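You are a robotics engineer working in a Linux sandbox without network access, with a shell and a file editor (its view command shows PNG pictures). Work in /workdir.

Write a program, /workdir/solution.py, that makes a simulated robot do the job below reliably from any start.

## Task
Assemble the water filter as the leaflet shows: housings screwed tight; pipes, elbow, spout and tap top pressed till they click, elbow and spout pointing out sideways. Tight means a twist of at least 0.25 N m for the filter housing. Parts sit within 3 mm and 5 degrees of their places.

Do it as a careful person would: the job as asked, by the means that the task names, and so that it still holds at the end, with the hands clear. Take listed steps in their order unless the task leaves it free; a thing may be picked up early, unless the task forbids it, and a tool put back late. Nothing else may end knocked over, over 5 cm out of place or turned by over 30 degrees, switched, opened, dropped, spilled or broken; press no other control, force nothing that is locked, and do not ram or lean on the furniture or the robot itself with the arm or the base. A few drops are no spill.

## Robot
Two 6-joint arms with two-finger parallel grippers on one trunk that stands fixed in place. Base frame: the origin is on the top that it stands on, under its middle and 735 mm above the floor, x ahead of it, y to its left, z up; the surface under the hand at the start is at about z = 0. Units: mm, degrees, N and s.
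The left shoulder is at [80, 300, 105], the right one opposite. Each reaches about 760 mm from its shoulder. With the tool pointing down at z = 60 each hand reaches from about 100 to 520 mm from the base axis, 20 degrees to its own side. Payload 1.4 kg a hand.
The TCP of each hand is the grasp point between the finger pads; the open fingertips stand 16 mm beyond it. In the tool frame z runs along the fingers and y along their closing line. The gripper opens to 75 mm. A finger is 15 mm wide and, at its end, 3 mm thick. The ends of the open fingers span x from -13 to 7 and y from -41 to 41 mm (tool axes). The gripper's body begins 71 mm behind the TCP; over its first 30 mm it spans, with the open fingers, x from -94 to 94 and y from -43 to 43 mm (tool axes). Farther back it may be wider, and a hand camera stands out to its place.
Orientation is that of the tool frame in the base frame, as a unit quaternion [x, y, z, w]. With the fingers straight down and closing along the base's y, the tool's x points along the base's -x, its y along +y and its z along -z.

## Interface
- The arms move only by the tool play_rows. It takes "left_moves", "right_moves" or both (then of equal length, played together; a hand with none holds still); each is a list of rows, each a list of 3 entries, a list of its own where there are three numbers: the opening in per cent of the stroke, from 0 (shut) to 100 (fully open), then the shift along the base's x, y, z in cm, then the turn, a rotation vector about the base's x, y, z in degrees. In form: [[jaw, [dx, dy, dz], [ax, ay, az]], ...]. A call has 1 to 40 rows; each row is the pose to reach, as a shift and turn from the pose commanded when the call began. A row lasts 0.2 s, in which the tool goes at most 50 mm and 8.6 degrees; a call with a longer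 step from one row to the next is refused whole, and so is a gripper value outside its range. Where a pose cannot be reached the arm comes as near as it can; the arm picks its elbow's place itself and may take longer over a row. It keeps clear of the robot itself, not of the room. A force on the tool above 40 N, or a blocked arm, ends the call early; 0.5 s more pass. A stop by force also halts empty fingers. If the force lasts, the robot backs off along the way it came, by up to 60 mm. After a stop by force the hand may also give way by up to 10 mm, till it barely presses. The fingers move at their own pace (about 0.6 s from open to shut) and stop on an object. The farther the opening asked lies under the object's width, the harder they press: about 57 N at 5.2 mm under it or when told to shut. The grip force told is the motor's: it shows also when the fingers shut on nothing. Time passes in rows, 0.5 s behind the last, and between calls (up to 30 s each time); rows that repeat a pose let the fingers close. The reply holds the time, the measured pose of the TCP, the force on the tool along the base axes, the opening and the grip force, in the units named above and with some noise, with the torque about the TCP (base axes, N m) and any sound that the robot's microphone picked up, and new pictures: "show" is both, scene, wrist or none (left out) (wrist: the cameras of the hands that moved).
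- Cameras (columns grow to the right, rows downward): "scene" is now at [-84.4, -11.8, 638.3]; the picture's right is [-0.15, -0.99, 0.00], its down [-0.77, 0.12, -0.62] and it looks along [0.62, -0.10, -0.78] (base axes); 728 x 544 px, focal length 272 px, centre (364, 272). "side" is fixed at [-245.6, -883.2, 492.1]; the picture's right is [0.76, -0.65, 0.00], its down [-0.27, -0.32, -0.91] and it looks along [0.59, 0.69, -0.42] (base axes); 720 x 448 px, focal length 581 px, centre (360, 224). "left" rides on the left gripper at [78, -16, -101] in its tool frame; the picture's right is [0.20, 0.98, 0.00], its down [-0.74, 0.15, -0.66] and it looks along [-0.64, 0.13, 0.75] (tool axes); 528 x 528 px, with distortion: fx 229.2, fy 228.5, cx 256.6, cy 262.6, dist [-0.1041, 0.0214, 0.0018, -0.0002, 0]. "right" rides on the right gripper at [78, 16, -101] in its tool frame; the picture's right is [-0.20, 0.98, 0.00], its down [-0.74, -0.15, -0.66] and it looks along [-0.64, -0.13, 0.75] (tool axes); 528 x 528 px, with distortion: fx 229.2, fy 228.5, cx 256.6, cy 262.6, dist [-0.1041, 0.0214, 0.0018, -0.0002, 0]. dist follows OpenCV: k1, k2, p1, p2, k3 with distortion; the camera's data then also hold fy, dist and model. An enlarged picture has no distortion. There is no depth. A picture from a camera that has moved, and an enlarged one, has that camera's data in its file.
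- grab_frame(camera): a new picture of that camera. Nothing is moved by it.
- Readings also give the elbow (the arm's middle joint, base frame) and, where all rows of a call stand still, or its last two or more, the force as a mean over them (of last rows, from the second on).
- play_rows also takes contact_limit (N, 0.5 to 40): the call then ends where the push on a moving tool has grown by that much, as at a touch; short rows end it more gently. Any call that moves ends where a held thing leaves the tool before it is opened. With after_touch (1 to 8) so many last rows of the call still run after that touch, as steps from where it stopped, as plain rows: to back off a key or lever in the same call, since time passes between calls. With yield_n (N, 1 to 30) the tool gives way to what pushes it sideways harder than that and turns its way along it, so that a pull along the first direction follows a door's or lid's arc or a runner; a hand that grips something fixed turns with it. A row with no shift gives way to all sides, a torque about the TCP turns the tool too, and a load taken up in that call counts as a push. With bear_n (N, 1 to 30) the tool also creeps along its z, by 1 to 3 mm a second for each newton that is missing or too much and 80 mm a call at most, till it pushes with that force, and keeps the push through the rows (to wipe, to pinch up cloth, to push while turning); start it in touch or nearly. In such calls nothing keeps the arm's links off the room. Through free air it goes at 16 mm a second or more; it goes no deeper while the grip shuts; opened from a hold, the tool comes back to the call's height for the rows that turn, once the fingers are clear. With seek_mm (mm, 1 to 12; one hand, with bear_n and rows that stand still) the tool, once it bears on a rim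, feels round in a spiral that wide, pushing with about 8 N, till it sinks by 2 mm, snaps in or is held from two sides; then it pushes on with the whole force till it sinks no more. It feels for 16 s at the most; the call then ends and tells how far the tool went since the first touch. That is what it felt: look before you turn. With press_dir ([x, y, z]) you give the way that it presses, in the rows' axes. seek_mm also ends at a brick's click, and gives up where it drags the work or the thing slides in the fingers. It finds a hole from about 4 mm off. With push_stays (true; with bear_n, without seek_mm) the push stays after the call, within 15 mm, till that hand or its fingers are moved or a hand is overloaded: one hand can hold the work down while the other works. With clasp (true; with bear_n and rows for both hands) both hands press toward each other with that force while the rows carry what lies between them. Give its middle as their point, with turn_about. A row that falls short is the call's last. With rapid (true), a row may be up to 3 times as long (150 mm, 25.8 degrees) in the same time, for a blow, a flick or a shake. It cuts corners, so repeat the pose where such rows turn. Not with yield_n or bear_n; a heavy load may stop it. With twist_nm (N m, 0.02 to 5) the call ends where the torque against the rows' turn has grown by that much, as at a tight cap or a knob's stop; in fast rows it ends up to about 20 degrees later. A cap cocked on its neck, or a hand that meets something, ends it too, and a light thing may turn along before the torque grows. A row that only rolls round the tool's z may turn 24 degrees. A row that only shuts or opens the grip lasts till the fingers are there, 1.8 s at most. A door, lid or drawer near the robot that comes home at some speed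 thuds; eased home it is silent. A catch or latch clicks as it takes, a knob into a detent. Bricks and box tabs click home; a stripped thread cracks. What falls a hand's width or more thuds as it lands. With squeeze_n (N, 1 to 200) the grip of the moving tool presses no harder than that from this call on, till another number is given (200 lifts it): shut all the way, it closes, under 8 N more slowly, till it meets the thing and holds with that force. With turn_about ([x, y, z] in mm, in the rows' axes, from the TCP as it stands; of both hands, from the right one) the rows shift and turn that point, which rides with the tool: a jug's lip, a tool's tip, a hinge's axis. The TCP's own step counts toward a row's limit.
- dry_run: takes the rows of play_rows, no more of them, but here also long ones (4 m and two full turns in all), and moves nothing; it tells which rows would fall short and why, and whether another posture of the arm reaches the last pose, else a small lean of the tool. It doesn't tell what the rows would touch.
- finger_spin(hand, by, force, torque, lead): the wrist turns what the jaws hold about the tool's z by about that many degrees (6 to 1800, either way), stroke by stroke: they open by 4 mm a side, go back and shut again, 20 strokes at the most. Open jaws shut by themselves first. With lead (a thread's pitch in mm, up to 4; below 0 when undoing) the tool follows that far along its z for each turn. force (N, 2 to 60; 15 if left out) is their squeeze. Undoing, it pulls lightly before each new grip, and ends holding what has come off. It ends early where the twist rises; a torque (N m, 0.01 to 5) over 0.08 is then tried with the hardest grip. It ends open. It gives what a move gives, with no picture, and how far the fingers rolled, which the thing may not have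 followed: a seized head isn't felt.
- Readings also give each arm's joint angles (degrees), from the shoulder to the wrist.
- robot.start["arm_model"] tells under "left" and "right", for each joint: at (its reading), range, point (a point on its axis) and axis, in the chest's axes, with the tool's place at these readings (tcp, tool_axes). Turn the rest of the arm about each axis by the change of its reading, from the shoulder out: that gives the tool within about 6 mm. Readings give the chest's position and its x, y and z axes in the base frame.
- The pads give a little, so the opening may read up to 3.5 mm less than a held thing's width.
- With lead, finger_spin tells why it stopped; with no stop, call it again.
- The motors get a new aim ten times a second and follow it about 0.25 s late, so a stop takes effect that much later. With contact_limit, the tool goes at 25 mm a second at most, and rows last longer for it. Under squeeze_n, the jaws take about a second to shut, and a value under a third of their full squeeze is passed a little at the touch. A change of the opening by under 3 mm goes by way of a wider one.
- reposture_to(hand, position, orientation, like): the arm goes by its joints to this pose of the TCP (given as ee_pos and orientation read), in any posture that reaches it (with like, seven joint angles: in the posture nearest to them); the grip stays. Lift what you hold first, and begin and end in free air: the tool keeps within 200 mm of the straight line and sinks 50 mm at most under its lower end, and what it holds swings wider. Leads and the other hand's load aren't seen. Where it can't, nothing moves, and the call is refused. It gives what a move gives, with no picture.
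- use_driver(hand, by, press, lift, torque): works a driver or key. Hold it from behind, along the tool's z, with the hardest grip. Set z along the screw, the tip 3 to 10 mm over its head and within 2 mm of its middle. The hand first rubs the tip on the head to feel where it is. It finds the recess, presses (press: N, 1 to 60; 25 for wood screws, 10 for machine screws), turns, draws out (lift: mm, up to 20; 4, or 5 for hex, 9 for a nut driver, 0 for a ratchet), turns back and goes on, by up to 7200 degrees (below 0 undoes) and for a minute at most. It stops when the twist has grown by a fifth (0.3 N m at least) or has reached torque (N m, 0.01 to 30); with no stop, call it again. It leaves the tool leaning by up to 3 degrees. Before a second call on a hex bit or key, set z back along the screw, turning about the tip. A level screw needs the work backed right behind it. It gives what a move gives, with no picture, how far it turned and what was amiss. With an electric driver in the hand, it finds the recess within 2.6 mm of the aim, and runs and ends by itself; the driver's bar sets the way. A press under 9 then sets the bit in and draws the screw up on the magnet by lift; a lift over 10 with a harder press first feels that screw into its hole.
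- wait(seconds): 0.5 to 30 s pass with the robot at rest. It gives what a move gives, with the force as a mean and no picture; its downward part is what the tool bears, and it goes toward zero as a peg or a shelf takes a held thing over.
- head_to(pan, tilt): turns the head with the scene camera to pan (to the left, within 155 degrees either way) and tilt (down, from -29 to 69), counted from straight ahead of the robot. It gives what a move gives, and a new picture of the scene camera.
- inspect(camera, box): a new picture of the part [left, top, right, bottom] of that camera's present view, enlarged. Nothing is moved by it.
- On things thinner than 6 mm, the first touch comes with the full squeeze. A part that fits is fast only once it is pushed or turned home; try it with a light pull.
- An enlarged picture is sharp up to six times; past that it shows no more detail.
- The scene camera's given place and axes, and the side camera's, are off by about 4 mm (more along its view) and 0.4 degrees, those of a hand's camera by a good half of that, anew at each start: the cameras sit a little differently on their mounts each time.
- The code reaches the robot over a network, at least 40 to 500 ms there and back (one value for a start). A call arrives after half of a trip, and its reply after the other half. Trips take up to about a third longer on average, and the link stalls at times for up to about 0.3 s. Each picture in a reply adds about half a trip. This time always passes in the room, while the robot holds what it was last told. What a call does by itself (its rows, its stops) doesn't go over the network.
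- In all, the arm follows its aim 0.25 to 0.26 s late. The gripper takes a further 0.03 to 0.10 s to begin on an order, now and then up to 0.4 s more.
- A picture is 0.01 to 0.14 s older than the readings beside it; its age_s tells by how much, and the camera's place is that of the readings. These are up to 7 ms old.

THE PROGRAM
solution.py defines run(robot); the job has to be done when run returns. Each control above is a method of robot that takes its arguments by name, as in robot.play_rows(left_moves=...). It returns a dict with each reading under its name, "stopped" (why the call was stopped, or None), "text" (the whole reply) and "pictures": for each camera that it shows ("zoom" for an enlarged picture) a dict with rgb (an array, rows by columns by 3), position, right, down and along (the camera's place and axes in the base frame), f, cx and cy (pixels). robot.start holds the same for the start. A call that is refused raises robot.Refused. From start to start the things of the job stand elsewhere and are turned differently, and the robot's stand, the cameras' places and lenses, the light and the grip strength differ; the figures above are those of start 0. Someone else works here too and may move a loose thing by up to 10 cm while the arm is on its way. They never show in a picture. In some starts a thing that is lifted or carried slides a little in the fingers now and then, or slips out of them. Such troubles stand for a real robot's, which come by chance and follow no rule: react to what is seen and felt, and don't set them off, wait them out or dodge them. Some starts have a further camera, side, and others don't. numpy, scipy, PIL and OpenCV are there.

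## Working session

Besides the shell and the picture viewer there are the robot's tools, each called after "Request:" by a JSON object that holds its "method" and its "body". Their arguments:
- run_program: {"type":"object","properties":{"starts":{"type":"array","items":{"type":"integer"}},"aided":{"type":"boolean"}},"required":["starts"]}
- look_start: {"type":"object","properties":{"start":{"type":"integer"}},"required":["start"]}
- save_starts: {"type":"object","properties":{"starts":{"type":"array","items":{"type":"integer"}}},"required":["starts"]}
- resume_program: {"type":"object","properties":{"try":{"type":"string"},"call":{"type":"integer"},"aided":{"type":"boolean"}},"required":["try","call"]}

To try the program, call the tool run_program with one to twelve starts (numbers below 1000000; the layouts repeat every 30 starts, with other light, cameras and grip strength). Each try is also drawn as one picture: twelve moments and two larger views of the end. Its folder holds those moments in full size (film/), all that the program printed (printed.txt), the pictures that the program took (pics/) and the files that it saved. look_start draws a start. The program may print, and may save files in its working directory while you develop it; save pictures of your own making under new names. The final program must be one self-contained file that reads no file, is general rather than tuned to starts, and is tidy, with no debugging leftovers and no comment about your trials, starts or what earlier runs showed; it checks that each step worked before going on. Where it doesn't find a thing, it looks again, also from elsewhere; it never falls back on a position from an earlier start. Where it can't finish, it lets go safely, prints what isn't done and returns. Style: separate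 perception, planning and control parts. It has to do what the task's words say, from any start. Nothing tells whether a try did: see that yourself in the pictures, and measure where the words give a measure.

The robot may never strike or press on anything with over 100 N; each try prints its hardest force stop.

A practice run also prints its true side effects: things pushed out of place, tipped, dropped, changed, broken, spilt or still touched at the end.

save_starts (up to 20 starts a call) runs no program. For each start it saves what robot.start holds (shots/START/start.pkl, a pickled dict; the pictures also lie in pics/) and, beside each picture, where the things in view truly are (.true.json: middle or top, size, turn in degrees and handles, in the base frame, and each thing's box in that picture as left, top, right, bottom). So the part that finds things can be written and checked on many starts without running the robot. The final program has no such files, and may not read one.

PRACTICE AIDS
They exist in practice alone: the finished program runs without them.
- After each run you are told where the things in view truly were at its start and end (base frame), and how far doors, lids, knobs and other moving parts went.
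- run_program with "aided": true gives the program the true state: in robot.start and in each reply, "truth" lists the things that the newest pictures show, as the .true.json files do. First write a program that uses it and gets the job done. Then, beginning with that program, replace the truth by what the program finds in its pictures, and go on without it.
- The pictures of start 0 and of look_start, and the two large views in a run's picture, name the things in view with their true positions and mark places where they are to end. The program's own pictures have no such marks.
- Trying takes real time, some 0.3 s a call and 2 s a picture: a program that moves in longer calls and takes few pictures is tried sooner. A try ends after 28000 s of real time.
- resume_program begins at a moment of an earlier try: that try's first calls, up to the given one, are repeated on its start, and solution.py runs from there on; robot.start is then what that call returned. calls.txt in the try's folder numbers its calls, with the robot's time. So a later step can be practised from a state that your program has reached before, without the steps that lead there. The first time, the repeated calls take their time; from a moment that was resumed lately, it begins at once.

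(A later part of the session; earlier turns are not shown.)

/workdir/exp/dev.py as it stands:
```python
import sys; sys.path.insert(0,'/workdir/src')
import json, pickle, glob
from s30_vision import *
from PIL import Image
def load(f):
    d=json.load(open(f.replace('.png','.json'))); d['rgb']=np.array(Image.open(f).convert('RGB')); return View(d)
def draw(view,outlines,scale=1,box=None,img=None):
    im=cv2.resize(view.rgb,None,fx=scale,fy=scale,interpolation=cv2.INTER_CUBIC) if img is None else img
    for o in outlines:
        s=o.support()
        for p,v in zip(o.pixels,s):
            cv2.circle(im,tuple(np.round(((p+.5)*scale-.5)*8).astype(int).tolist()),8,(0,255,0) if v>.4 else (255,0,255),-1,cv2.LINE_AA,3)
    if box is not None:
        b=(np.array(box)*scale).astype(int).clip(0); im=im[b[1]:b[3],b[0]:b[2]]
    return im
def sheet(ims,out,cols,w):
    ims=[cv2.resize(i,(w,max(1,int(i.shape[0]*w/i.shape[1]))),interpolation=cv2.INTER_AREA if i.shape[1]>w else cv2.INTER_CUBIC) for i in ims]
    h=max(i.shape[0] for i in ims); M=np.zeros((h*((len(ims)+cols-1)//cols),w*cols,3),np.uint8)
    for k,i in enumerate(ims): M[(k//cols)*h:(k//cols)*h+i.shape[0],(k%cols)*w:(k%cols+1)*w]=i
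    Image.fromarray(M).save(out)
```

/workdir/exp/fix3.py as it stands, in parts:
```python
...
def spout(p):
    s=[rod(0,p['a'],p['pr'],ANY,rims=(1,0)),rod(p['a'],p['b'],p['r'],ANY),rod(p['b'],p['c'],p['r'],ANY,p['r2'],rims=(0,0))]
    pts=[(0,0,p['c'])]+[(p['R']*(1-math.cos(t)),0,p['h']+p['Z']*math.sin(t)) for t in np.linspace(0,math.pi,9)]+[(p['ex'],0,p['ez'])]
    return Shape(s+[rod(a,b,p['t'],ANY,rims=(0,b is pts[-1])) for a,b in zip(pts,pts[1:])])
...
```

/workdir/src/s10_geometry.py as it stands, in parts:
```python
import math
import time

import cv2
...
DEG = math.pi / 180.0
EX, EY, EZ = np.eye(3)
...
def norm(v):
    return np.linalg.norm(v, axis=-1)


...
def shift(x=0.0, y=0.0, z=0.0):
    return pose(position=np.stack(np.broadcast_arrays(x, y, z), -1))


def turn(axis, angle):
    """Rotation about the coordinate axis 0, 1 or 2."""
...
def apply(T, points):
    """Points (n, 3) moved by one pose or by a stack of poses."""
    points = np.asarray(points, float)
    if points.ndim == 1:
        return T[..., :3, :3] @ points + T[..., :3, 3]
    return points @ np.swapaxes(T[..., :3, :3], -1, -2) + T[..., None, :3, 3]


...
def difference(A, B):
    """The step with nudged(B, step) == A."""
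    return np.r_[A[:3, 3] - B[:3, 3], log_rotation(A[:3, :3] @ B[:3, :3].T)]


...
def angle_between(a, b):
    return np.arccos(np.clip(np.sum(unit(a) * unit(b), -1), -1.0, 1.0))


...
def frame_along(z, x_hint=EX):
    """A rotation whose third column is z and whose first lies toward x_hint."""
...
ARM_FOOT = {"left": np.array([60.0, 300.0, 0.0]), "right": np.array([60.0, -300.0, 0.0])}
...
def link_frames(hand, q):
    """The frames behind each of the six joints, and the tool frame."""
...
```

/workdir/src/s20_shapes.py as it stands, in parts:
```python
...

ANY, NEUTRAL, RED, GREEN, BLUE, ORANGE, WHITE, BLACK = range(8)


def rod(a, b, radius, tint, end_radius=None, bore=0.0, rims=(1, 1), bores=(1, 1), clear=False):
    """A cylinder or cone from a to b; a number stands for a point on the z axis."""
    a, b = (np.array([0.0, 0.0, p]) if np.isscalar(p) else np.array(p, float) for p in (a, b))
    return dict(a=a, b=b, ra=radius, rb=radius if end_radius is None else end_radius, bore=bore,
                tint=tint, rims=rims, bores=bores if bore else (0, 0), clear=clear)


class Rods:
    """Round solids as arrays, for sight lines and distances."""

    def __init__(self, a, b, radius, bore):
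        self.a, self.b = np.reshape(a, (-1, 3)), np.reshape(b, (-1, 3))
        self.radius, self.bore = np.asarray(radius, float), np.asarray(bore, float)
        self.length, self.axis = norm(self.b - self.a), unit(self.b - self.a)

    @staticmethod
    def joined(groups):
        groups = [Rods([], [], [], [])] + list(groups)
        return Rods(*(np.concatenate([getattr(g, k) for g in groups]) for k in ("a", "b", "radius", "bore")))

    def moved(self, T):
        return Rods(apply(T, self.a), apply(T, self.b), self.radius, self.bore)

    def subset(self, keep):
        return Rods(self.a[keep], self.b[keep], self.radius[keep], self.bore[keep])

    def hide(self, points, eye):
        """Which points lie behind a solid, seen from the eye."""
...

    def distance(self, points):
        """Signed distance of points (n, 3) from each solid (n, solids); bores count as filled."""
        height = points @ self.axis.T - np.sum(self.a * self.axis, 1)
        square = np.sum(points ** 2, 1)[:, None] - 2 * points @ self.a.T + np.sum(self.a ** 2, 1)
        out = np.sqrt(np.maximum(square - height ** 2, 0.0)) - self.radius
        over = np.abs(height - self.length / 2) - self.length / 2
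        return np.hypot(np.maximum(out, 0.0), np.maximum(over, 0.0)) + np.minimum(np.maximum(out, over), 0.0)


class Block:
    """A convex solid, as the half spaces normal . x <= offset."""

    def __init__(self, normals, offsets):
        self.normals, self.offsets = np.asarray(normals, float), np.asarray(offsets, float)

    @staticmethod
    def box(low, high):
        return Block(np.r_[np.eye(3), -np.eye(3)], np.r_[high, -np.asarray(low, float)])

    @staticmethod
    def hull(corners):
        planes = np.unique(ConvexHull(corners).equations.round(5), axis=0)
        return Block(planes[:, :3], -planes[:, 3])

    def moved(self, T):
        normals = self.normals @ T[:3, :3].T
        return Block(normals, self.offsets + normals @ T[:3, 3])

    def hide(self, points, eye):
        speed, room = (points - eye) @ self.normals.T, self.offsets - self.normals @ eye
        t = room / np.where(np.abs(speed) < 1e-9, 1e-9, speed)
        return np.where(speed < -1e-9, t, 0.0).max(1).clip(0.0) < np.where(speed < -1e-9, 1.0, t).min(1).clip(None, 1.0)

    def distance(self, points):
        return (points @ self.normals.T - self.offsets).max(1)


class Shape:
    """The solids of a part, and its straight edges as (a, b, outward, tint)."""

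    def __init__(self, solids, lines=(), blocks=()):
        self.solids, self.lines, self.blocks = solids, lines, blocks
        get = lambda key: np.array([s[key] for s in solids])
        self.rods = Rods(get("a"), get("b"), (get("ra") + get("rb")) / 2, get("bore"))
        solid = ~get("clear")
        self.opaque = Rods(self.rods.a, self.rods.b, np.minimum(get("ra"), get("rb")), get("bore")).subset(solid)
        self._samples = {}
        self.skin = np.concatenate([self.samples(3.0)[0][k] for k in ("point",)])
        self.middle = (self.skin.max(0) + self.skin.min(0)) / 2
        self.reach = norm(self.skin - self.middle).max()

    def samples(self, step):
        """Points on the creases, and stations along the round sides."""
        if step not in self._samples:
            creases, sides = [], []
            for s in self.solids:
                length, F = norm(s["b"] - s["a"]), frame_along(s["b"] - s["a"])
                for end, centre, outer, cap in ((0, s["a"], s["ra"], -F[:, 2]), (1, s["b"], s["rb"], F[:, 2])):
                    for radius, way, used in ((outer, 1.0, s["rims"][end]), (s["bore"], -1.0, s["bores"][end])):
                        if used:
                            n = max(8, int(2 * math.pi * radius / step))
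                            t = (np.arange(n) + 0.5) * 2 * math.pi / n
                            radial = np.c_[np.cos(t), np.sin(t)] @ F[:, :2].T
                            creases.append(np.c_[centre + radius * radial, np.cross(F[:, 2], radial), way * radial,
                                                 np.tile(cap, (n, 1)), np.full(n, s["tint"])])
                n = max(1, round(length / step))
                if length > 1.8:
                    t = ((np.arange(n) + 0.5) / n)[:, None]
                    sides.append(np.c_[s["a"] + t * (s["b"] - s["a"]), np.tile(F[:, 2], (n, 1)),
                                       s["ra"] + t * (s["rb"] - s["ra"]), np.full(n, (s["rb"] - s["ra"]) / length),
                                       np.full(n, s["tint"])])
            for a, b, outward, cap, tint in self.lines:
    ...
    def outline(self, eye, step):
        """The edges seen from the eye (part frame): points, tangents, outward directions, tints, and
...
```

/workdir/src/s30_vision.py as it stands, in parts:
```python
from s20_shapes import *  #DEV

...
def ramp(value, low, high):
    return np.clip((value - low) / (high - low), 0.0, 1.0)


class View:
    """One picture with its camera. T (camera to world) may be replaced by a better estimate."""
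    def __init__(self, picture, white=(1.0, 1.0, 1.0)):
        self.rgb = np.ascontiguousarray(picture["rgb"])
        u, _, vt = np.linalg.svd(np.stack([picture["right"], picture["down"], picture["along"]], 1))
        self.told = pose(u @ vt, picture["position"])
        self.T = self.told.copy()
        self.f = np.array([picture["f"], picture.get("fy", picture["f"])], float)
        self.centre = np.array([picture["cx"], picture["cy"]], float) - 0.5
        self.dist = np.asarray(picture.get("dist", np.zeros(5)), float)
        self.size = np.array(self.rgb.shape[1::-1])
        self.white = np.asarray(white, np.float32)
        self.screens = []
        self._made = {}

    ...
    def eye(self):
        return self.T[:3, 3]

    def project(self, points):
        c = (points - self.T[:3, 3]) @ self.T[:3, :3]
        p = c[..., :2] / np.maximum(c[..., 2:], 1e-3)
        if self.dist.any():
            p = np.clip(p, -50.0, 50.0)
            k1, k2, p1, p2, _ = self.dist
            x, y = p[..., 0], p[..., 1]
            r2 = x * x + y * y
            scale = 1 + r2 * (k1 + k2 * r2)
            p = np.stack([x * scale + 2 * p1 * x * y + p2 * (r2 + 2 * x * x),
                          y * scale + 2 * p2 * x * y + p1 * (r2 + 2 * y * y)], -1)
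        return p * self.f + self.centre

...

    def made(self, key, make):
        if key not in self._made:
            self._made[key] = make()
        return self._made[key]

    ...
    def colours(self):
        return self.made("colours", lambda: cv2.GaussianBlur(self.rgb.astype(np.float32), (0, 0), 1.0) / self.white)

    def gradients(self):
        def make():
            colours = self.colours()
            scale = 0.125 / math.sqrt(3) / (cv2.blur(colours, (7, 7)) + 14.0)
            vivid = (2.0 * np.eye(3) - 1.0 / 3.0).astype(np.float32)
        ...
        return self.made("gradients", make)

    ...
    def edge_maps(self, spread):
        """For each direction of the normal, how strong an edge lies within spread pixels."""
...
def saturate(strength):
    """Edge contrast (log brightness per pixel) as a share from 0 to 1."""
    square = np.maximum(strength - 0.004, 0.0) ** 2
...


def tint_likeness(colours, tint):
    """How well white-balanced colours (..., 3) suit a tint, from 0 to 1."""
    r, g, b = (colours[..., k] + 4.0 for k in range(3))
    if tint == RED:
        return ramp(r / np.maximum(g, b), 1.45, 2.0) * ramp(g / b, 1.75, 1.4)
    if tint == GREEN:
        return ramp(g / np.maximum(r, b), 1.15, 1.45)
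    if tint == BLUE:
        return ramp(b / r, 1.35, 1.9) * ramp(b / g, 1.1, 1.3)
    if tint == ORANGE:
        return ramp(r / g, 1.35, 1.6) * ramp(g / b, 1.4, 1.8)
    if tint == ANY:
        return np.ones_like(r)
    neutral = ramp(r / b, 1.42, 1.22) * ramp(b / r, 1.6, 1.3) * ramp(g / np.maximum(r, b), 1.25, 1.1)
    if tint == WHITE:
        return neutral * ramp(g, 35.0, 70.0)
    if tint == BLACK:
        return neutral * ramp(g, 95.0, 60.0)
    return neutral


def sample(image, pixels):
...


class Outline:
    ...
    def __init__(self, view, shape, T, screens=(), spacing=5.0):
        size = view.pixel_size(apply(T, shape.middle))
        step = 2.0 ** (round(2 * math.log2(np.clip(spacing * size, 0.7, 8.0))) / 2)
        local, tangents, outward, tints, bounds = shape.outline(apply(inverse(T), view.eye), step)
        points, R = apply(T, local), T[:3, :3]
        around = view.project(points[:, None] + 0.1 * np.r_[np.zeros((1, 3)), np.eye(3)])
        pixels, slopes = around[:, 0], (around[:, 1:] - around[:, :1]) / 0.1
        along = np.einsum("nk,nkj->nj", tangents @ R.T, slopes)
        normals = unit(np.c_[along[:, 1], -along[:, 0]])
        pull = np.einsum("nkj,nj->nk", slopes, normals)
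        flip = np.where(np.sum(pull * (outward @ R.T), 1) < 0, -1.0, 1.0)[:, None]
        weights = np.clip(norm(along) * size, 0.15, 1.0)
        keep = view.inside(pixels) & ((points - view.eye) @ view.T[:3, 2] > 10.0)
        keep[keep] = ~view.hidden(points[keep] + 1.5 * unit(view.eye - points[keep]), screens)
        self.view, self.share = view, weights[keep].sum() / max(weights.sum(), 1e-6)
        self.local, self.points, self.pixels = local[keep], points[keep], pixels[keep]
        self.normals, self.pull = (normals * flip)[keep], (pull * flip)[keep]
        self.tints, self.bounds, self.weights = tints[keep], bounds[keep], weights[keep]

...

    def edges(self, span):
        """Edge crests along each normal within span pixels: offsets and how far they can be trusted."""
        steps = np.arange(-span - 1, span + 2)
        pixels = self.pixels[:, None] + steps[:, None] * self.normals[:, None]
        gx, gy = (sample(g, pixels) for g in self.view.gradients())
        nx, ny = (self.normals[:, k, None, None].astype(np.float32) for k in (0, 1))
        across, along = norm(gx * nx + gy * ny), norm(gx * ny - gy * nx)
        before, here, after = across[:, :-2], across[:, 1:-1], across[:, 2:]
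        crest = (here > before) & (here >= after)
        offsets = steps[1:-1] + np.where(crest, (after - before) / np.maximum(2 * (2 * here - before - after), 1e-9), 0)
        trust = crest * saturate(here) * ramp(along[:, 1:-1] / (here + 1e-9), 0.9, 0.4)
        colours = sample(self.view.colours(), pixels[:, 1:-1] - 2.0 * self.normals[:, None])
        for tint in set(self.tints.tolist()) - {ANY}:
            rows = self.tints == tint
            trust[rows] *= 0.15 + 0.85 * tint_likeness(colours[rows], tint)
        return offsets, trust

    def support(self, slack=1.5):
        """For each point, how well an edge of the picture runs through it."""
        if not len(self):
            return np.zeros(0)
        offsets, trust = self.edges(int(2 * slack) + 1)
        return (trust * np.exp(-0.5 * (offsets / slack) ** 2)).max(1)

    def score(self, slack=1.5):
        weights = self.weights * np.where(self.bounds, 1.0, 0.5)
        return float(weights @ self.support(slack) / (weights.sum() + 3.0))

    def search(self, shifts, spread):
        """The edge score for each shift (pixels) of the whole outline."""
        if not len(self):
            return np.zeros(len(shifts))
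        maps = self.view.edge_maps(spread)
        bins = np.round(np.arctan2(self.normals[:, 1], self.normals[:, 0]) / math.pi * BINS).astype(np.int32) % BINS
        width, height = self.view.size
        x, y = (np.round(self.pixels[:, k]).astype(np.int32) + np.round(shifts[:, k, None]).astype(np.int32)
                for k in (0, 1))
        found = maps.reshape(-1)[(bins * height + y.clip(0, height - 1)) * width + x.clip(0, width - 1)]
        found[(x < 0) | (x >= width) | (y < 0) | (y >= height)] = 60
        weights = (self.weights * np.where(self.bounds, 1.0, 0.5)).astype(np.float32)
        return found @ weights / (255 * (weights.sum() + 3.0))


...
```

```bash
cd /workdir && python - <<'E'
import re
p='src/s20_shapes.py'; s=open(p).read()
s=s.replace("ANY, NEUTRAL, RED, GREEN, BLUE, ORANGE, WHITE, BLACK = range(8)","ANY, NEUTRAL, RED, GREEN, BLUE, ORANGE, WHITE, BLACK, CHROME = range(9)")
a=s.index('    def distance(self, points):\n        """Signed distance of points (n, 3)'); b=s.index('class Shape:')
s=s[:a]+'''    def distance(self, points):
        """Signed distance of points (n, 3) from the nearest solid."""
        height = points @ self.axis.T - np.sum(self.a * self.axis, 1)
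        square = np.sum(points ** 2, 1)[:, None] - 2 * points @ self.a.T + np.sum(self.a ** 2, 1)
        radial = np.sqrt(np.maximum(square - height ** 2, 0.0))
        out = np.maximum(radial - self.radius, np.where(self.bore > 8.0, self.bore, -1e3) - radial)
        over = np.abs(height - self.length / 2) - self.length / 2
        return (np.sqrt(np.maximum(out, 0.0) ** 2 + np.maximum(over, 0.0) ** 2)
                + np.minimum(np.maximum(out, over), 0.0)).min(1)

    def hulls(self):
        """For each solid, points that span it."""
        t = np.arange(16) * math.pi / 8
        rims = [r * np.c_[np.cos(t), np.sin(t)] @ frame_along(axis)[:, :2].T for r, axis in zip(self.radius, self.axis)]
        return [np.r_[a + rim, b + rim] for a, b, rim in zip(self.a, self.b, rims)]

    def bounds(self):
        spread = self.radius[:, None] * np.sqrt(np.maximum(1.0 - self.axis ** 2, 0.0))
        return (np.minimum(self.a, self.b) - spread).min(0), (np.maximum(self.a, self.b) + spread).max(0)


class Block:
    """A convex solid, by its corners and as the half spaces normal . x <= offset."""

    def __init__(self, corners, planes=None):
        self.corners = np.asarray(corners, float)
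        if planes is None:
            faces = np.unique(ConvexHull(self.corners).equations.round(5), axis=0)
            planes = faces[:, :3], -faces[:, 3]
        self.normals, self.offsets = planes

    @staticmethod
    def box(low, high):
        return Block(list(itertools.product(*zip(low, high))))

    def moved(self, T):
        normals = self.normals @ T[:3, :3].T
        return Block(apply(T, self.corners), (normals, self.offsets + normals @ T[:3, 3]))

    def hide(self, points, eye):
        speed, room = (points - eye) @ self.normals.T, self.offsets - self.normals @ eye
        t = room / np.where(np.abs(speed) < 1e-9, 1e-9, speed)
        return np.where(speed < -1e-9, t, 0.0).max(1).clip(0.0) < np.where(speed < -1e-9, 1.0, t).min(1).clip(None, 1.0)

    def distance(self, points):
        return (self.normals @ points.T - self.offsets[:, None]).max(0)

    def hulls(self):
        return [self.corners]

    def bounds(self):
        return self.corners.min(0), self.corners.max(0)


class Obstacles:
    """A set of Rods and Blocks."""

    def __init__(self, solids):
        self.solids = list(solids)
        self.low, self.high = np.array([solid.bounds() for solid in self.solids]).transpose(1, 0, 2)

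    def gaps(self, points, radii=0.0, far=25.0):
        """The gap between each sphere (..., 3) and the nearest solid, up to far."""
        flat = points.reshape(-1, 3)
        gaps = np.full(len(flat), float(far))
        if not len(flat):
            return gaps.reshape(points.shape[:-1])
        radii = np.broadcast_to(radii, points.shape[:-1]).ravel()
        low, high = ((flat.T + sign * (radii + far)).astype(np.float32) for sign in (-1, 1))
        for k in np.nonzero((self.low < high.max(1)).all(1) & (self.high > low.min(1)).all(1))[0]:
            a, b = self.low[k].astype(np.float32), self.high[k].astype(np.float32)
            near = np.nonzero((low[2] < b[2]) & (low[1] < b[1]) & (high[1] > a[1])
                              & (low[0] < b[0]) & (high[0] > a[0]))[0]
            if len(near):
                gaps[near] = np.minimum(gaps[near], self.solids[k].distance(flat[near]) - radii[near])
        return gaps.reshape(points.shape[:-1])


def thinned(points, spacing):
    """A subset that leaves none of the points farther away than spacing."""
    chosen, gaps = [], norm(points - points.mean(0)) + 1e3
    while gaps.max() > spacing:
        chosen.append(gaps.argmax())
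        gaps = np.minimum(gaps, norm(points - points[chosen[-1]]))
    return points[chosen]


'''+s[b:]
s=s.replace('''        self.skin = np.concatenate([self.samples(3.0)[0][k] for k in ("point",)])
''','''        self.tints = set(get("tint").tolist())
        self.skin = np.concatenate([a + t * (b - a) + radial * (ra + t * (rb - ra))
                                    for a, b, ra, rb in zip(get("a"), get("b"), get("ra"), get("rb"))
                                    for radial in [circle(frame_along(b - a), max(8, int(1.5 * ra)))]
                                    for t in np.linspace(0.0, 1.0, 2 + int(norm(b - a) / 6))])
''')
s=s.replace('''                            t = (np.arange(n) + 0.5) * 2 * math.pi / n
                            radial = np.c_[np.cos(t), np.sin(t)] @ F[:, :2].T
''','''                            radial = circle(F, n)
''')
s=s.replace('''        t = np.arange(16) * math.pi / 8
        rims = [r * np.c_[np.cos(t), np.sin(t)] @ frame_along(axis)[:, :2].T for r, axis in zip(self.radius, self.axis)]
''','''        rims = [radius * circle(frame_along(axis), 16) for radius, axis in zip(self.radius, self.axis)]
''')
s=s.replace('''def rod(a, b,''','''def circle(axes, count):
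    """Unit vectors round the third of the axes."""
    t = (np.arange(count) + 0.5) * 2 * math.pi / count
    return np.c_[np.cos(t), np.sin(t)] @ axes[:, :2].T


def rod(a, b,''')
s=s.replace('''    @staticmethod
    def joined(groups):
        groups = [Rods([], [], [], [])] + list(groups)
        return Rods(*(np.concatenate([getattr(g, k) for g in groups]) for k in ("a", "b", "radius", "bore")))
''','''    @staticmethod
    def of(solids):
        return Rods(*([solid[key] for solid in solids] for key in ("a", "b", "ra", "bore")))
''')
open(p,'w').write(s)
p='src/s10_geometry.py'; s=open(p).read()
s=s.replace("import math\nimport time\n","import functools\nimport itertools\nimport math\nimport time  #DEV\n")
open(p,'w').write(s)
E
cat > src/s25_catalogue.py <<'E'
from s20_shapes import *  #DEV

# ======================================================================================
# CATALOGUE: the parts, the base, the work board and the robot's own body.
# A part's frame has its origin at the bottom and z up, as it stands once it is fitted.
# ======================================================================================


def tipped(*degrees, axis=0):
    return [turn(axis, angle * DEG) for angle in degrees]


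class Kind:
    """A sort of part.
    grips: (a, b, half width, closing direction or None for any) lines along which it may be pinched.
    rests: the ways it lies on a flat top. leans: further ways to look for it.
    entry: how far it slides into its place. hover: the height above its place from which it is lowered.
    drop: how far above its place it may be let go. finish: what makes it fast."""

    def __init__(self, name, solids, colour, grips, rests, entry, drop, leans=(), twin=None, is_round=True,
                 hover=None, finish=None, body=None):
        self.name, self.shape, self.colour, self.grips = name, Shape(solids), colour, grips
        self.rests, self.leans, self.is_round, self.finish = rests, list(leans), is_round, finish
        self.entry, self.drop, self.hover = entry, drop, hover or entry + 11.0
        self.twins = np.array([np.eye(4)] + ([] if twin is None else [twin]))
        self.body = Rods.of(body) if body else self.shape.rods
        self.hull = thinned(self.shape.skin, np.clip(self.shape.reach / 5, 4.0, 10.0))

    def equals(self, steps):
        """Moves that leave the part looking the same."""
        spins = turn(2, np.arange(steps if self.is_round else 1) * 2 * math.pi / steps)
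        return (self.twins[:, None] @ spins).reshape(-1, 4, 4)

    def apart(self, A, B):
        """The distance and the angle between two poses of the part."""
        best = []
        for twin in self.twins:
            C = A @ twin
            angle = angle_between(C[:3, 2], B[:3, 2]) if self.is_round else norm(difference(C, B)[3:])
            best.append((angle, norm(apply(C, self.shape.middle) - apply(B, self.shape.middle))))
        return min(best)[::-1]


def end_for_end(length):
    return shift(z=length) @ turn(0, math.pi)


def cartridge_kind(name, tint):
    return Kind(name, [rod(0, 100, 18.05, tint, bore=6.1)], tint, [(30, 100, 18.0, None)], tipped(0, 90),
                entry=24.1, drop=3.0, twin=end_for_end(100.0))


def spout_solids():
    arc = [(30 - 30 * math.cos(t), 0, 143 + 30 * math.sin(t)) for t in np.linspace(0, math.pi, 9)]
    bends = [(0, 0, 52)] + arc + [(60, 0, 128)]
    return ([rod(0, 14, 4.8, CHROME, rims=(1, 0)), rod(14, 46, 12.0, CHROME), rod(46, 52, 12.0, CHROME, 5.5, rims=(0, 0))]
            + [rod(a, b, 5.0, CHROME, rims=(0, b is bends[-1])) for a, b in zip(bends, bends[1:])])


def pipe_solids():
    solids = [rod((-14.5, 0, 26.4), (14.5, 0, 26.4), 6.0, BLUE, rims=(0, 0))]
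    for x in (-20, 20):
        solids += [rod((x, 0, 0), (x, 0, 13.2), 3.85, BLUE, rims=(1, 0)), rod((x, 0, 13.2), (x, 0, 34.5), 6.5, NEUTRAL)]
    return solids


RING = Kind("seal ring", [rod(0, 4.6, 29.5, RED, bore=24.7)], RED, [(0, 4.6, 29.5, None)], tipped(0),
            entry=16.9, drop=8.0, leans=tipped(15, 30, 45, 60, 80), twin=end_for_end(4.6))
SEDIMENT = cartridge_kind("white sediment cartridge", WHITE)
CARBON = cartridge_kind("black carbon cartridge", BLACK)
RESIN = cartridge_kind("orange resin cartridge", ORANGE)
GUIDE = Kind("top guide", [rod(0, 9.5, 5.4, NEUTRAL, rims=(1, 0)), rod(9.5, 19.8, 16.0, NEUTRAL),
                           rod(19.8, 23, 16.0, NEUTRAL, 13.0, rims=(0, 1))], NEUTRAL,
             [(9.5, 19.8, 16.0, None)], tipped(0, 90, 180), entry=9.5, drop=2.0, leans=tipped(41))
HOUSING = Kind("housing", [rod(0, 16, 27.6, BLUE, bore=25.4), rod(16, 96.7, 27.2, ANY, rims=(0, 0), clear=True),
                           rod(96.7, 116, 27.4, BLUE), rod(116, 119, 27.4, BLUE, 24.5, rims=(0, 1))], BLUE,
               [(40, 116, 27.4, None)], tipped(0, 90, 180), entry=12.3, drop=14.0, hover=122.0, finish="screw",
               body=[rod(0, 119, 27.6, BLUE)])
PIPE = Kind("link pipe", pipe_solids(), BLUE,
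            [((-13, 0, 26.4), (13, 0, 26.4), 6.0, None), (13.2, 34.5, 26.5, EX)], tipped(0, 90, 180),
            entry=13.2, drop=7.0, leans=tipped(60, 120), twin=turn(2, math.pi), is_round=False, finish="click")
ELBOW = Kind("elbow", [rod(0, 13.2, 3.85, GREEN, rims=(1, 0)), rod(13.2, 36.5, 7.2, GREEN),
                       rod((5, 0, 28.2), (26.2, 0, 28.2), 5.2, GREEN, rims=(0, 1))], GREEN,
             [(13.2, 36.5, 7.2, None), ((8, 0, 28.2), (26.2, 0, 28.2), 5.2, None)], tipped(90, -90),
             entry=13.2, drop=7.0, leans=tipped(0, 180, 55, -55), is_round=False, finish="click")
TRIM = Kind("trim ring", [rod(0, 11.5, 20.0, CHROME, bore=10.65)], CHROME, [(0, 11.5, 20.0, None)], tipped(0),
            entry=12.8, drop=6.0, leans=tipped(25, 50, 90), twin=end_for_end(11.5))
SPOUT = Kind("spout", spout_solids(), CHROME, [(14, 46, 12.0, None), (54, 140, 5.0, None)], tipped(93, -93),
             entry=14.0, drop=5.0, is_round=False, finish="click")
SPOUT_STEM = Shape(spout_solids()[:4])
TAP = Kind("tap top", [rod(0, 20, 16.0, BLUE, bore=4.0, bores=(1, 0)), rod(20, 22, 16.0, BLUE, 14.0, rims=(0, 1))],
           BLUE, [(0, 20, 16.0, None)], tipped(0, 90, 180), entry=12.9, drop=6.0, leans=tipped(25), finish="click")

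# The base's frame: origin in the middle of its top, x toward the spout.
NECKS = [(x, 27.0) for x in (-110.0, -25.0, 60.0)]
SOCKETS = [(x, -44.0) for x in (-140.0, -87.5, -47.5, -2.5, 37.5)]
BASE_HEIGHT = 36.7
BASE_BLOCK = Block.box((-165, -70, -BASE_HEIGHT), (165, 70, 0))


def upright(xy, height, radius, bore=0.0, foot=0.0, tint=NEUTRAL, rims=(1, 1)):
    return rod((*xy, foot), (*xy, height), radius, tint, bore=bore, rims=rims, bores=(0, 1))


def base_shape():
    solids = [upright(xy, 16.9, 23.75, 19.4) for xy in NECKS] + [upright(xy, 24.1, 5.42, rims=(0, 1)) for xy in NECKS]
    solids += [upright(xy, 9.6, 8.43, 4.3) for xy in SOCKETS] + [upright((135, 30), 12.8, 9.9, 5.33)]
    solids += [upright((135, -40), 3.5, 11.0), upright((135, -40), 16.4, 3.6, foot=3.5, tint=ANY, rims=(0, 1))]
    lines = [((-158, s * 69.85, -2.9), (158, s * 69.85, -2.9), s * EY, EZ, NEUTRAL) for s in (1, -1)]
    lines += [((s * 164.7, -63, -2.9), (s * 164.7, 63, -2.9), s * EX, EZ, NEUTRAL) for s in (1, -1)]
    return Shape(solids, lines, [Block.box((-162, -67, -BASE_HEIGHT), (162, 67, -3.5))])


BASE = base_shape()

# The leaflet's steps in their order: the kind of part and its place on the base.
STEPS = ([(RING, shift(*xy)) for xy in NECKS]
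         + [(kind, shift(*xy)) for kind, xy in zip((SEDIMENT, CARBON, RESIN), NECKS)]
         + [(GUIDE, shift(*xy, 90.5)) for xy in NECKS]
         + [(HOUSING, shift(*xy, 4.6)) for xy in NECKS]
         + [(PIPE, shift(x, -44.0, -3.6)) for x in (-67.5, 17.5)]
         + [(ELBOW, shift(-140.0, -44.0, -3.6) @ turn(2, math.pi)), (TRIM, shift(135.0, 30.0)),
            (SPOUT, shift(135.0, 30.0, -1.2)), (TAP, shift(135.0, -40.0, 3.5))])

# The board's frame: origin on its top, x away from the robot. Holders, leaflet and walls are fixed to it.
BOARD_TOP = 12.0
BOARD_BLOCK = Block.box((-133.5, -449, -60), (371, 449, 0))
LEAFLET_BLOCK = Block([(x, y, z) for y in (-19, -443) for x, z in ((177, 0), (330, 264), (371, 264), (371, 0))])
HOLDERS = [[upright((-78.8, y), 12.3, 11.15, 6.1) for y in (225.1, 310.2, 395.2)],
           [upright((6.2, y), 10.6, 9.9, 4.7) for y in (-214.9, -254.9, -299.9, -339.9)] + [upright((8.2, -406.8), 10.6, 9.9, 4.7)],
           [upright((96.4, -240.0), 31.5, 17.0, 12.6)]]
RAILS = [rod((x, y - 31, 4.8), (x, y + 31, 4.8), 3.2, NEUTRAL) for x in (-95.5, -63.0) for y in (-225, -310, -395)]
BOARD = Shape(sum(HOLDERS, []), [((-133.3, -440, -1), (-133.3, 440, -1), -EX, EZ, ANY),
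                                 ((371.4, 20, -1), (371.4, 440, -1), EX, EZ, ANY),
                                 ((-120, 449.1, -1), (360, 449.1, -1), EY, EZ, ANY),
                                 ((-120, -449.1, -1), (150, -449.1, -1), -EY, EZ, ANY),
                                 ((177.1, -20, 2), (177.1, -441, 2), -EZ, -EX, NEUTRAL)])
TABLE_HALF_WIDTH = 620.0
BOARD_SOLIDS = ([BOARD_BLOCK, LEAFLET_BLOCK, Rods.of(RAILS)] + [Rods.of(group) for group in HOLDERS]
                + [Block.box((372, -2000, -500), (900, 2000, 1500)),
                   Block.box((-1500, TABLE_HALF_WIDTH + 5, -500), (900, 2000, 1500))])

# What stands still in the robot's frame: the table, the head's pole and the feet of the arms.
TABLE_BLOCK = Block.box((-2000, -2000, -500), (2000, 2000, 0))
ROBOT_SOLIDS = [Rods.of([rod((0, 0, 0), (0, 0, 40), 58, ANY), rod((0, 0, 0), (-90, 0, 700), 34, ANY)])]
for foot in ARM_FOOT.values():
    ROBOT_SOLIDS += [Block.box(foot + (-38, -105, -5), foot + (42, 105, 8)),
                     Rods.of([rod(foot, foot + (0, 0, 70), 46, ANY)])]

# The hand in the tool frame. A finger by its sections: z, the x of its back edge, its thickness.
FINGER_FRONT, FINGER_TIP, FULL_OPENING = 6.5, 16.0, 75.0
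FINGER_SECTIONS = np.array([(16, -8, 3), (8, -13, 4.5), (0, -20, 6), (-10, -29, 8), (-23, -40, 12), (-42, -61, 18),
                            (-53, -96, 23), (-68, -96, 23)], float)


def finger_back(z):
    return np.interp(-z, -FINGER_SECTIONS[:, 0], FINGER_SECTIONS[:, 1])


def hand_spheres():
    """Rows of x, y, z, radius, the finger that the sphere moves with, and the gap to leave round it."""
    rows = []
    for z in (14.4, 10.5, 5.5, -1.5, -10.5, -22.0, -37.0, -56.0):
        r = np.interp(-z, -FINGER_SECTIONS[:, 0], FINGER_SECTIONS[:, 2]) / 2
        back, front = finger_back(z) + r, FINGER_FRONT - r
        rows += [(x, side * r, z, r, side, np.interp(-z, (-10, 20, 56), (0.7, 2.0, 4.0))) for side in (1, -1)
                 for x in np.linspace(back, front, 2 + int((front - back) / max(5.0, 2.2 * r)))]
    rows += [(x, y, -75, 15, 0, 4) for x in (-80, -56, -32, -9) for y in (-29, 0, 29)]
    rows += [(-44, 0, z, 30, 0, 5) for z in (-105, -135, -165)] + [(-80, 0, -97, 17, 0, 5)]
    rows += [(x, 0, -116 + 0.1 * x, 11, 0, 4) for x in (-5, 15, 35, 55)] + [(78, 0, -104, 22, 0, 4)]
    return np.array(rows, float)


HAND = hand_spheres()
CAMERA_SIDE = {"left": -16.0, "right": 16.0}
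# Spheres that cover the arm: the link that they ride on, x, y, z, radius.
ARM = np.array([(1, 0, 0, z, 46) for z in (130, 195, 264)] + [(2, -55, 0, z, 42) for z in (15, 70, 130, 190)]
               + [(2, -60, y, 245, 36) for y in (-18, 18)] + [(3, 0, 0, 40, 36), (3, 0, 0, 74, 36), (3, -55, 0, 74, 34)], float)


def hand_points(hand, opening):
    """The centres of the hand's spheres in the tool frame, for one opening or for several."""
    points = HAND[:, :3] + np.asarray(opening, float)[..., None, None] / 2 * HAND[:, 4:5] * EY
    points[..., 1] += CAMERA_SIDE[hand] * np.clip((HAND[:, 0] + 5) / 83, 0, 1) * (HAND[:, 2] < -100)
    return points


def arm_points(frames):
    return np.stack([apply(frames[int(row[0])], row[1:4]) for row in ARM], -2)


def arm_solid(hand, q):
    """A whole arm as rods."""
    f = link_frames(hand, q)
    ends = [((0, 0, 0, 50), (0, 20, 0, 105), 46), ((1, 0, 0, -25), (1, 0, 0, 290), 46), ((2, -55, 0, -20), (2, -60, 0, 270), 42),
            ((3, 0, 0, 0), (3, -15, 0, 100), 46), ((6, -44, 0, -166), (6, -44, 0, -55), 62), ((6, -12, 0, -60), (6, -4, 0, 16), 52),
            ((6, -10, 0, -112), (6, 96, 0, -104), 34)]
    return Rods.of([rod(apply(f[a[0]], a[1:]), apply(f[b[0]], b[1:]), radius, ANY) for a, b, radius in ends])


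@functools.lru_cache(maxsize=64)
def finger_screens(opening):
    """The two fingers as solids that hide things from the hand's camera, a little larger than they are."""
    front = [(x, y, z + 2.0 * (z > 15)) for z, back, thick in FINGER_SECTIONS[:6]
             for x in (back - 2.0, FINGER_FRONT + 1.5) for y in (-0.8, thick + 2.0)]
    rear = [(x, y, z) for x in (-98, FINGER_FRONT + 1.5) for y in (-1, 25) for z in (-48, -70)]
    return [Block((np.array(corners) + (0, opening / 2, 0)) * (1, side, 1)) for side in (1, -1) for corners in (front, rear)]
E
python - <<'E'
p='/workdir/src/s30_vision.py'; s=open(p).read()
s=s.replace("from s20_shapes import *  #DEV","from s25_catalogue import *  #DEV")
s=s.replace('''    def project(self, points):''','''    def halved(self):
        """The same view with half as many pixels each way."""
        half = copy.copy(self)
        half.size, half.f, half.centre, half._made = self.size // 2, self.f / 2, (self.centre - 0.5) / 2, {}
        half.rgb = cv2.resize(self.rgb[:half.size[1] * 2, :half.size[0] * 2], tuple(half.size.tolist()),
                              interpolation=cv2.INTER_AREA)
        half.blur = 0.6
        return half

    def project(self, points):''',1)
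s=s.replace("        self.screens = []\n","        self.screens, self.blur = [], 1.0\n")
s=s.replace("(0, 0), 1.0) / self.white)","(0, 0), self.blur) / self.white)")
s=s.replace('''    def made(self, key, make):''','''    def covered(self, solids, grow=2):
        """The mask of the pixels in which solids appear."""
        mask = np.zeros(self.rgb.shape[:2], np.uint8)
        for hull in (hull for solid in solids for hull in solid.hulls()):
            if ((hull - self.eye) @ self.T[:3, 2]).min() > 5.0:
                cv2.fillConvexPoly(mask, cv2.convexHull(self.project(hull).clip(-9e3, 9e3).round().astype(np.int32)), 1)
        return cv2.dilate(mask, np.ones((2 * grow + 1,) * 2, np.uint8)) > 0

    def made(self, key, make):''',1)
s=s.replace("    if tint == ANY:\n","    if tint in (ANY, CHROME):\n")
a=s.index("    def edges(self, span):"); b=s.index("    def support(self")
s=s[:a]+'''    def edges(self, span):
        """Edge crests along each normal within span pixels: offsets and how far they can be trusted."""
        shiny = (self.tints == CHROME) & self.bounds
        beyond = 3 + round(2.5 / self.size) if shiny.any() else 0
        steps, count = np.arange(-span - 1, span + 2 + beyond), 2 * span + 1
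        pixels = self.pixels[:, None] + steps[:, None] * self.normals[:, None]
        gx, gy = (sample(g, pixels) for g in self.view.gradients())
        nx, ny = (self.normals[:, k, None, None].astype(np.float32) for k in (0, 1))
        across, along = norm(gx * nx + gy * ny), norm(gx * ny - gy * nx)
        before, here, after = (across[:, k:k + count] for k in range(3))
        crest = (here > before) & (here >= after)
        offsets = steps[1:count + 1] + crest * (after - before) / np.maximum(2 * (2 * here - before - after), 1e-9)
        trust = crest * saturate(here) * ramp(along[:, 1:count + 1] / (here + 1e-9), 0.9, 0.4)
        if beyond:
            # Chrome is full of mirrored edges: its true border has a calm background beside it.
            unrest = np.max([across[shiny, k:k + count] for k in range(4, beyond + 3)], 0)
            trust[shiny] *= 0.15 + 0.85 * ramp(unrest / (here[shiny] + 0.01), 1.1, 0.45)
        tints = set(self.tints.tolist()) - {ANY, CHROME}
        if tints:
            colours = sample(self.view.colours(), pixels[:, 1:count + 1] - 2.0 * self.normals[:, None])
            for tint in tints:
                rows = self.tints == tint
                trust[rows] *= 0.15 + 0.85 * tint_likeness(colours[rows], tint)
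        return offsets, trust

'''+s[b:]
s=s.replace("        self.view, self.share = view,","        self.view, self.size, self.share = view, size,")
s=s.replace('''    def search(self, shifts, spread):
        """The edge score for each shift (pixels) of the whole outline."""
        if not len(self):
            return np.zeros(len(shifts))
        maps = self.view.edge_maps(spread)
''','''    def search(self, shifts, maps):
        """The score on a view's edge maps for each shift (pixels) of the whole outline."""
        if not len(self):
            return np.zeros(len(shifts))
''')
open(p,'w').write(s)
p='/workdir/src/s10_geometry.py'; s=open(p).read()
s=s.replace("import functools\n","import copy\nimport functools\n"); open(p,'w').write(s)
E
cd /workdir && python - <<'E'
import sys; sys.path.insert(0,'exp')
from dev import *
np.set_printoptions(suppress=True,linewidth=200)
print(len(HAND),[len(k.hull) for k,_ in STEPS],[len(k.shape.skin) for k,_ in STEPS])
# colour statistics
for s in range(10):
    L=pickle.load(open(f'runs/008_start{s}/log.pkl','rb')); v=View(L['wide']); yb=L['yb']
    P=np.array([(x,yb+y,0) for x in range(20,140,10) for y in range(-550,551,20)],float); c=np.median(sample(v.colours(),v.project(P)[None])[0],0)
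    P=np.array([(x,yb+y,12) for x in range(250,500,10) for y in range(-400,401,20)],float); b=np.median(sample(v.colours(),v.project(P)[None])[0],0)
    P=np.array([(x+190+350-50*(s==6),yb+y,12+40) for x in range(10,30,2) for y in range(-400,-50,10)],float); l=np.percentile(sample(v.colours(),v.project(P)[None])[0],70,axis=0)
    print(s,yb,v.f[0],'table',(c/c[1]).round(2),c[1].round(),'board',(b/b[1]).round(2),b[1].round(),'leaf',(l/l[1]).round(2),l[1].round(),'board/leaf',(b/b[1]/l*l[1]).round(2))
E
```

```text
93 [34, 34, 34, 71, 71, 71, 106, 106, 106, 117, 117, 117, 46, 46, 43, 90, 47, 120] [88, 88, 88, 486, 486, 486, 144, 144, 144, 1051, 1051, 1051, 208, 208, 122, 90, 572, 168]
0 -100.0 272.1 table [0.96 1.   1.06] 100.0 board [1.06 1.   0.89] 119.0 leaf [0.99 1.   1.02] 164.0 board/leaf [1.08 1.   0.87]
1 105.0 302.6 table [1.02 1.   0.96] 93.0 board [1.13 1.   0.8 ] 97.0 leaf [1.03 1.   0.94] 134.0 board/leaf [1.09 1.   0.85]
2 105.0 339.1 table [0.93 1.   1.06] 99.0 board [1.04 1.   0.89] 105.0 leaf [0.96 1.   1.02] 146.0 board/leaf [1.08 1.   0.87]
3 -205.0 281.3 table [0.97 1.   1.04] 96.0 board [1.09 1.   0.89] 118.0 leaf [0.99 1.   1.  ] 146.0 board/leaf [1.1  1.   0.89]
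4 -90.0 281.4 table [1.   1.   1.03] 90.0 board [1.09 1.   0.85] 107.0 leaf [1.02 1.   1.02] 145.0 board/leaf [1.07 1.   0.83]
5 195.0 300.1 table [0.93 1.   1.04] 117.0 board [1.04 1.   0.87] 124.0 leaf [0.96 1.   1.01] 164.0 board/leaf [1.09 1.   0.85]
6 -50.0 339.8 table [0.94 1.   1.04] 112.0 board [1.06 1.   0.88] 124.0 leaf [0.98 1.   1.01] 166.0 board/leaf [1.07 1.   0.88]
7 105.0 273.0 table [1.04 1.   0.95] 102.0 board [1.16 1.   0.78] 110.0 leaf [1.06 1.   0.93] 148.0 board/leaf [1.09 1.   0.84]
8 0.0 346.7 table [1.03 1.   0.98] 85.0 board [1.16 1.   0.83] 97.0 leaf [1.07 1.   0.97] 128.0 board/leaf [1.08 1.   0.86]
9 5.0 303.8 table [0.97 1.   1.08] 101.0 board [1.09 1.   0.89] 114.0 leaf [1.   1.   1.05] 141.0 board/leaf [1.09 1.   0.85]
```

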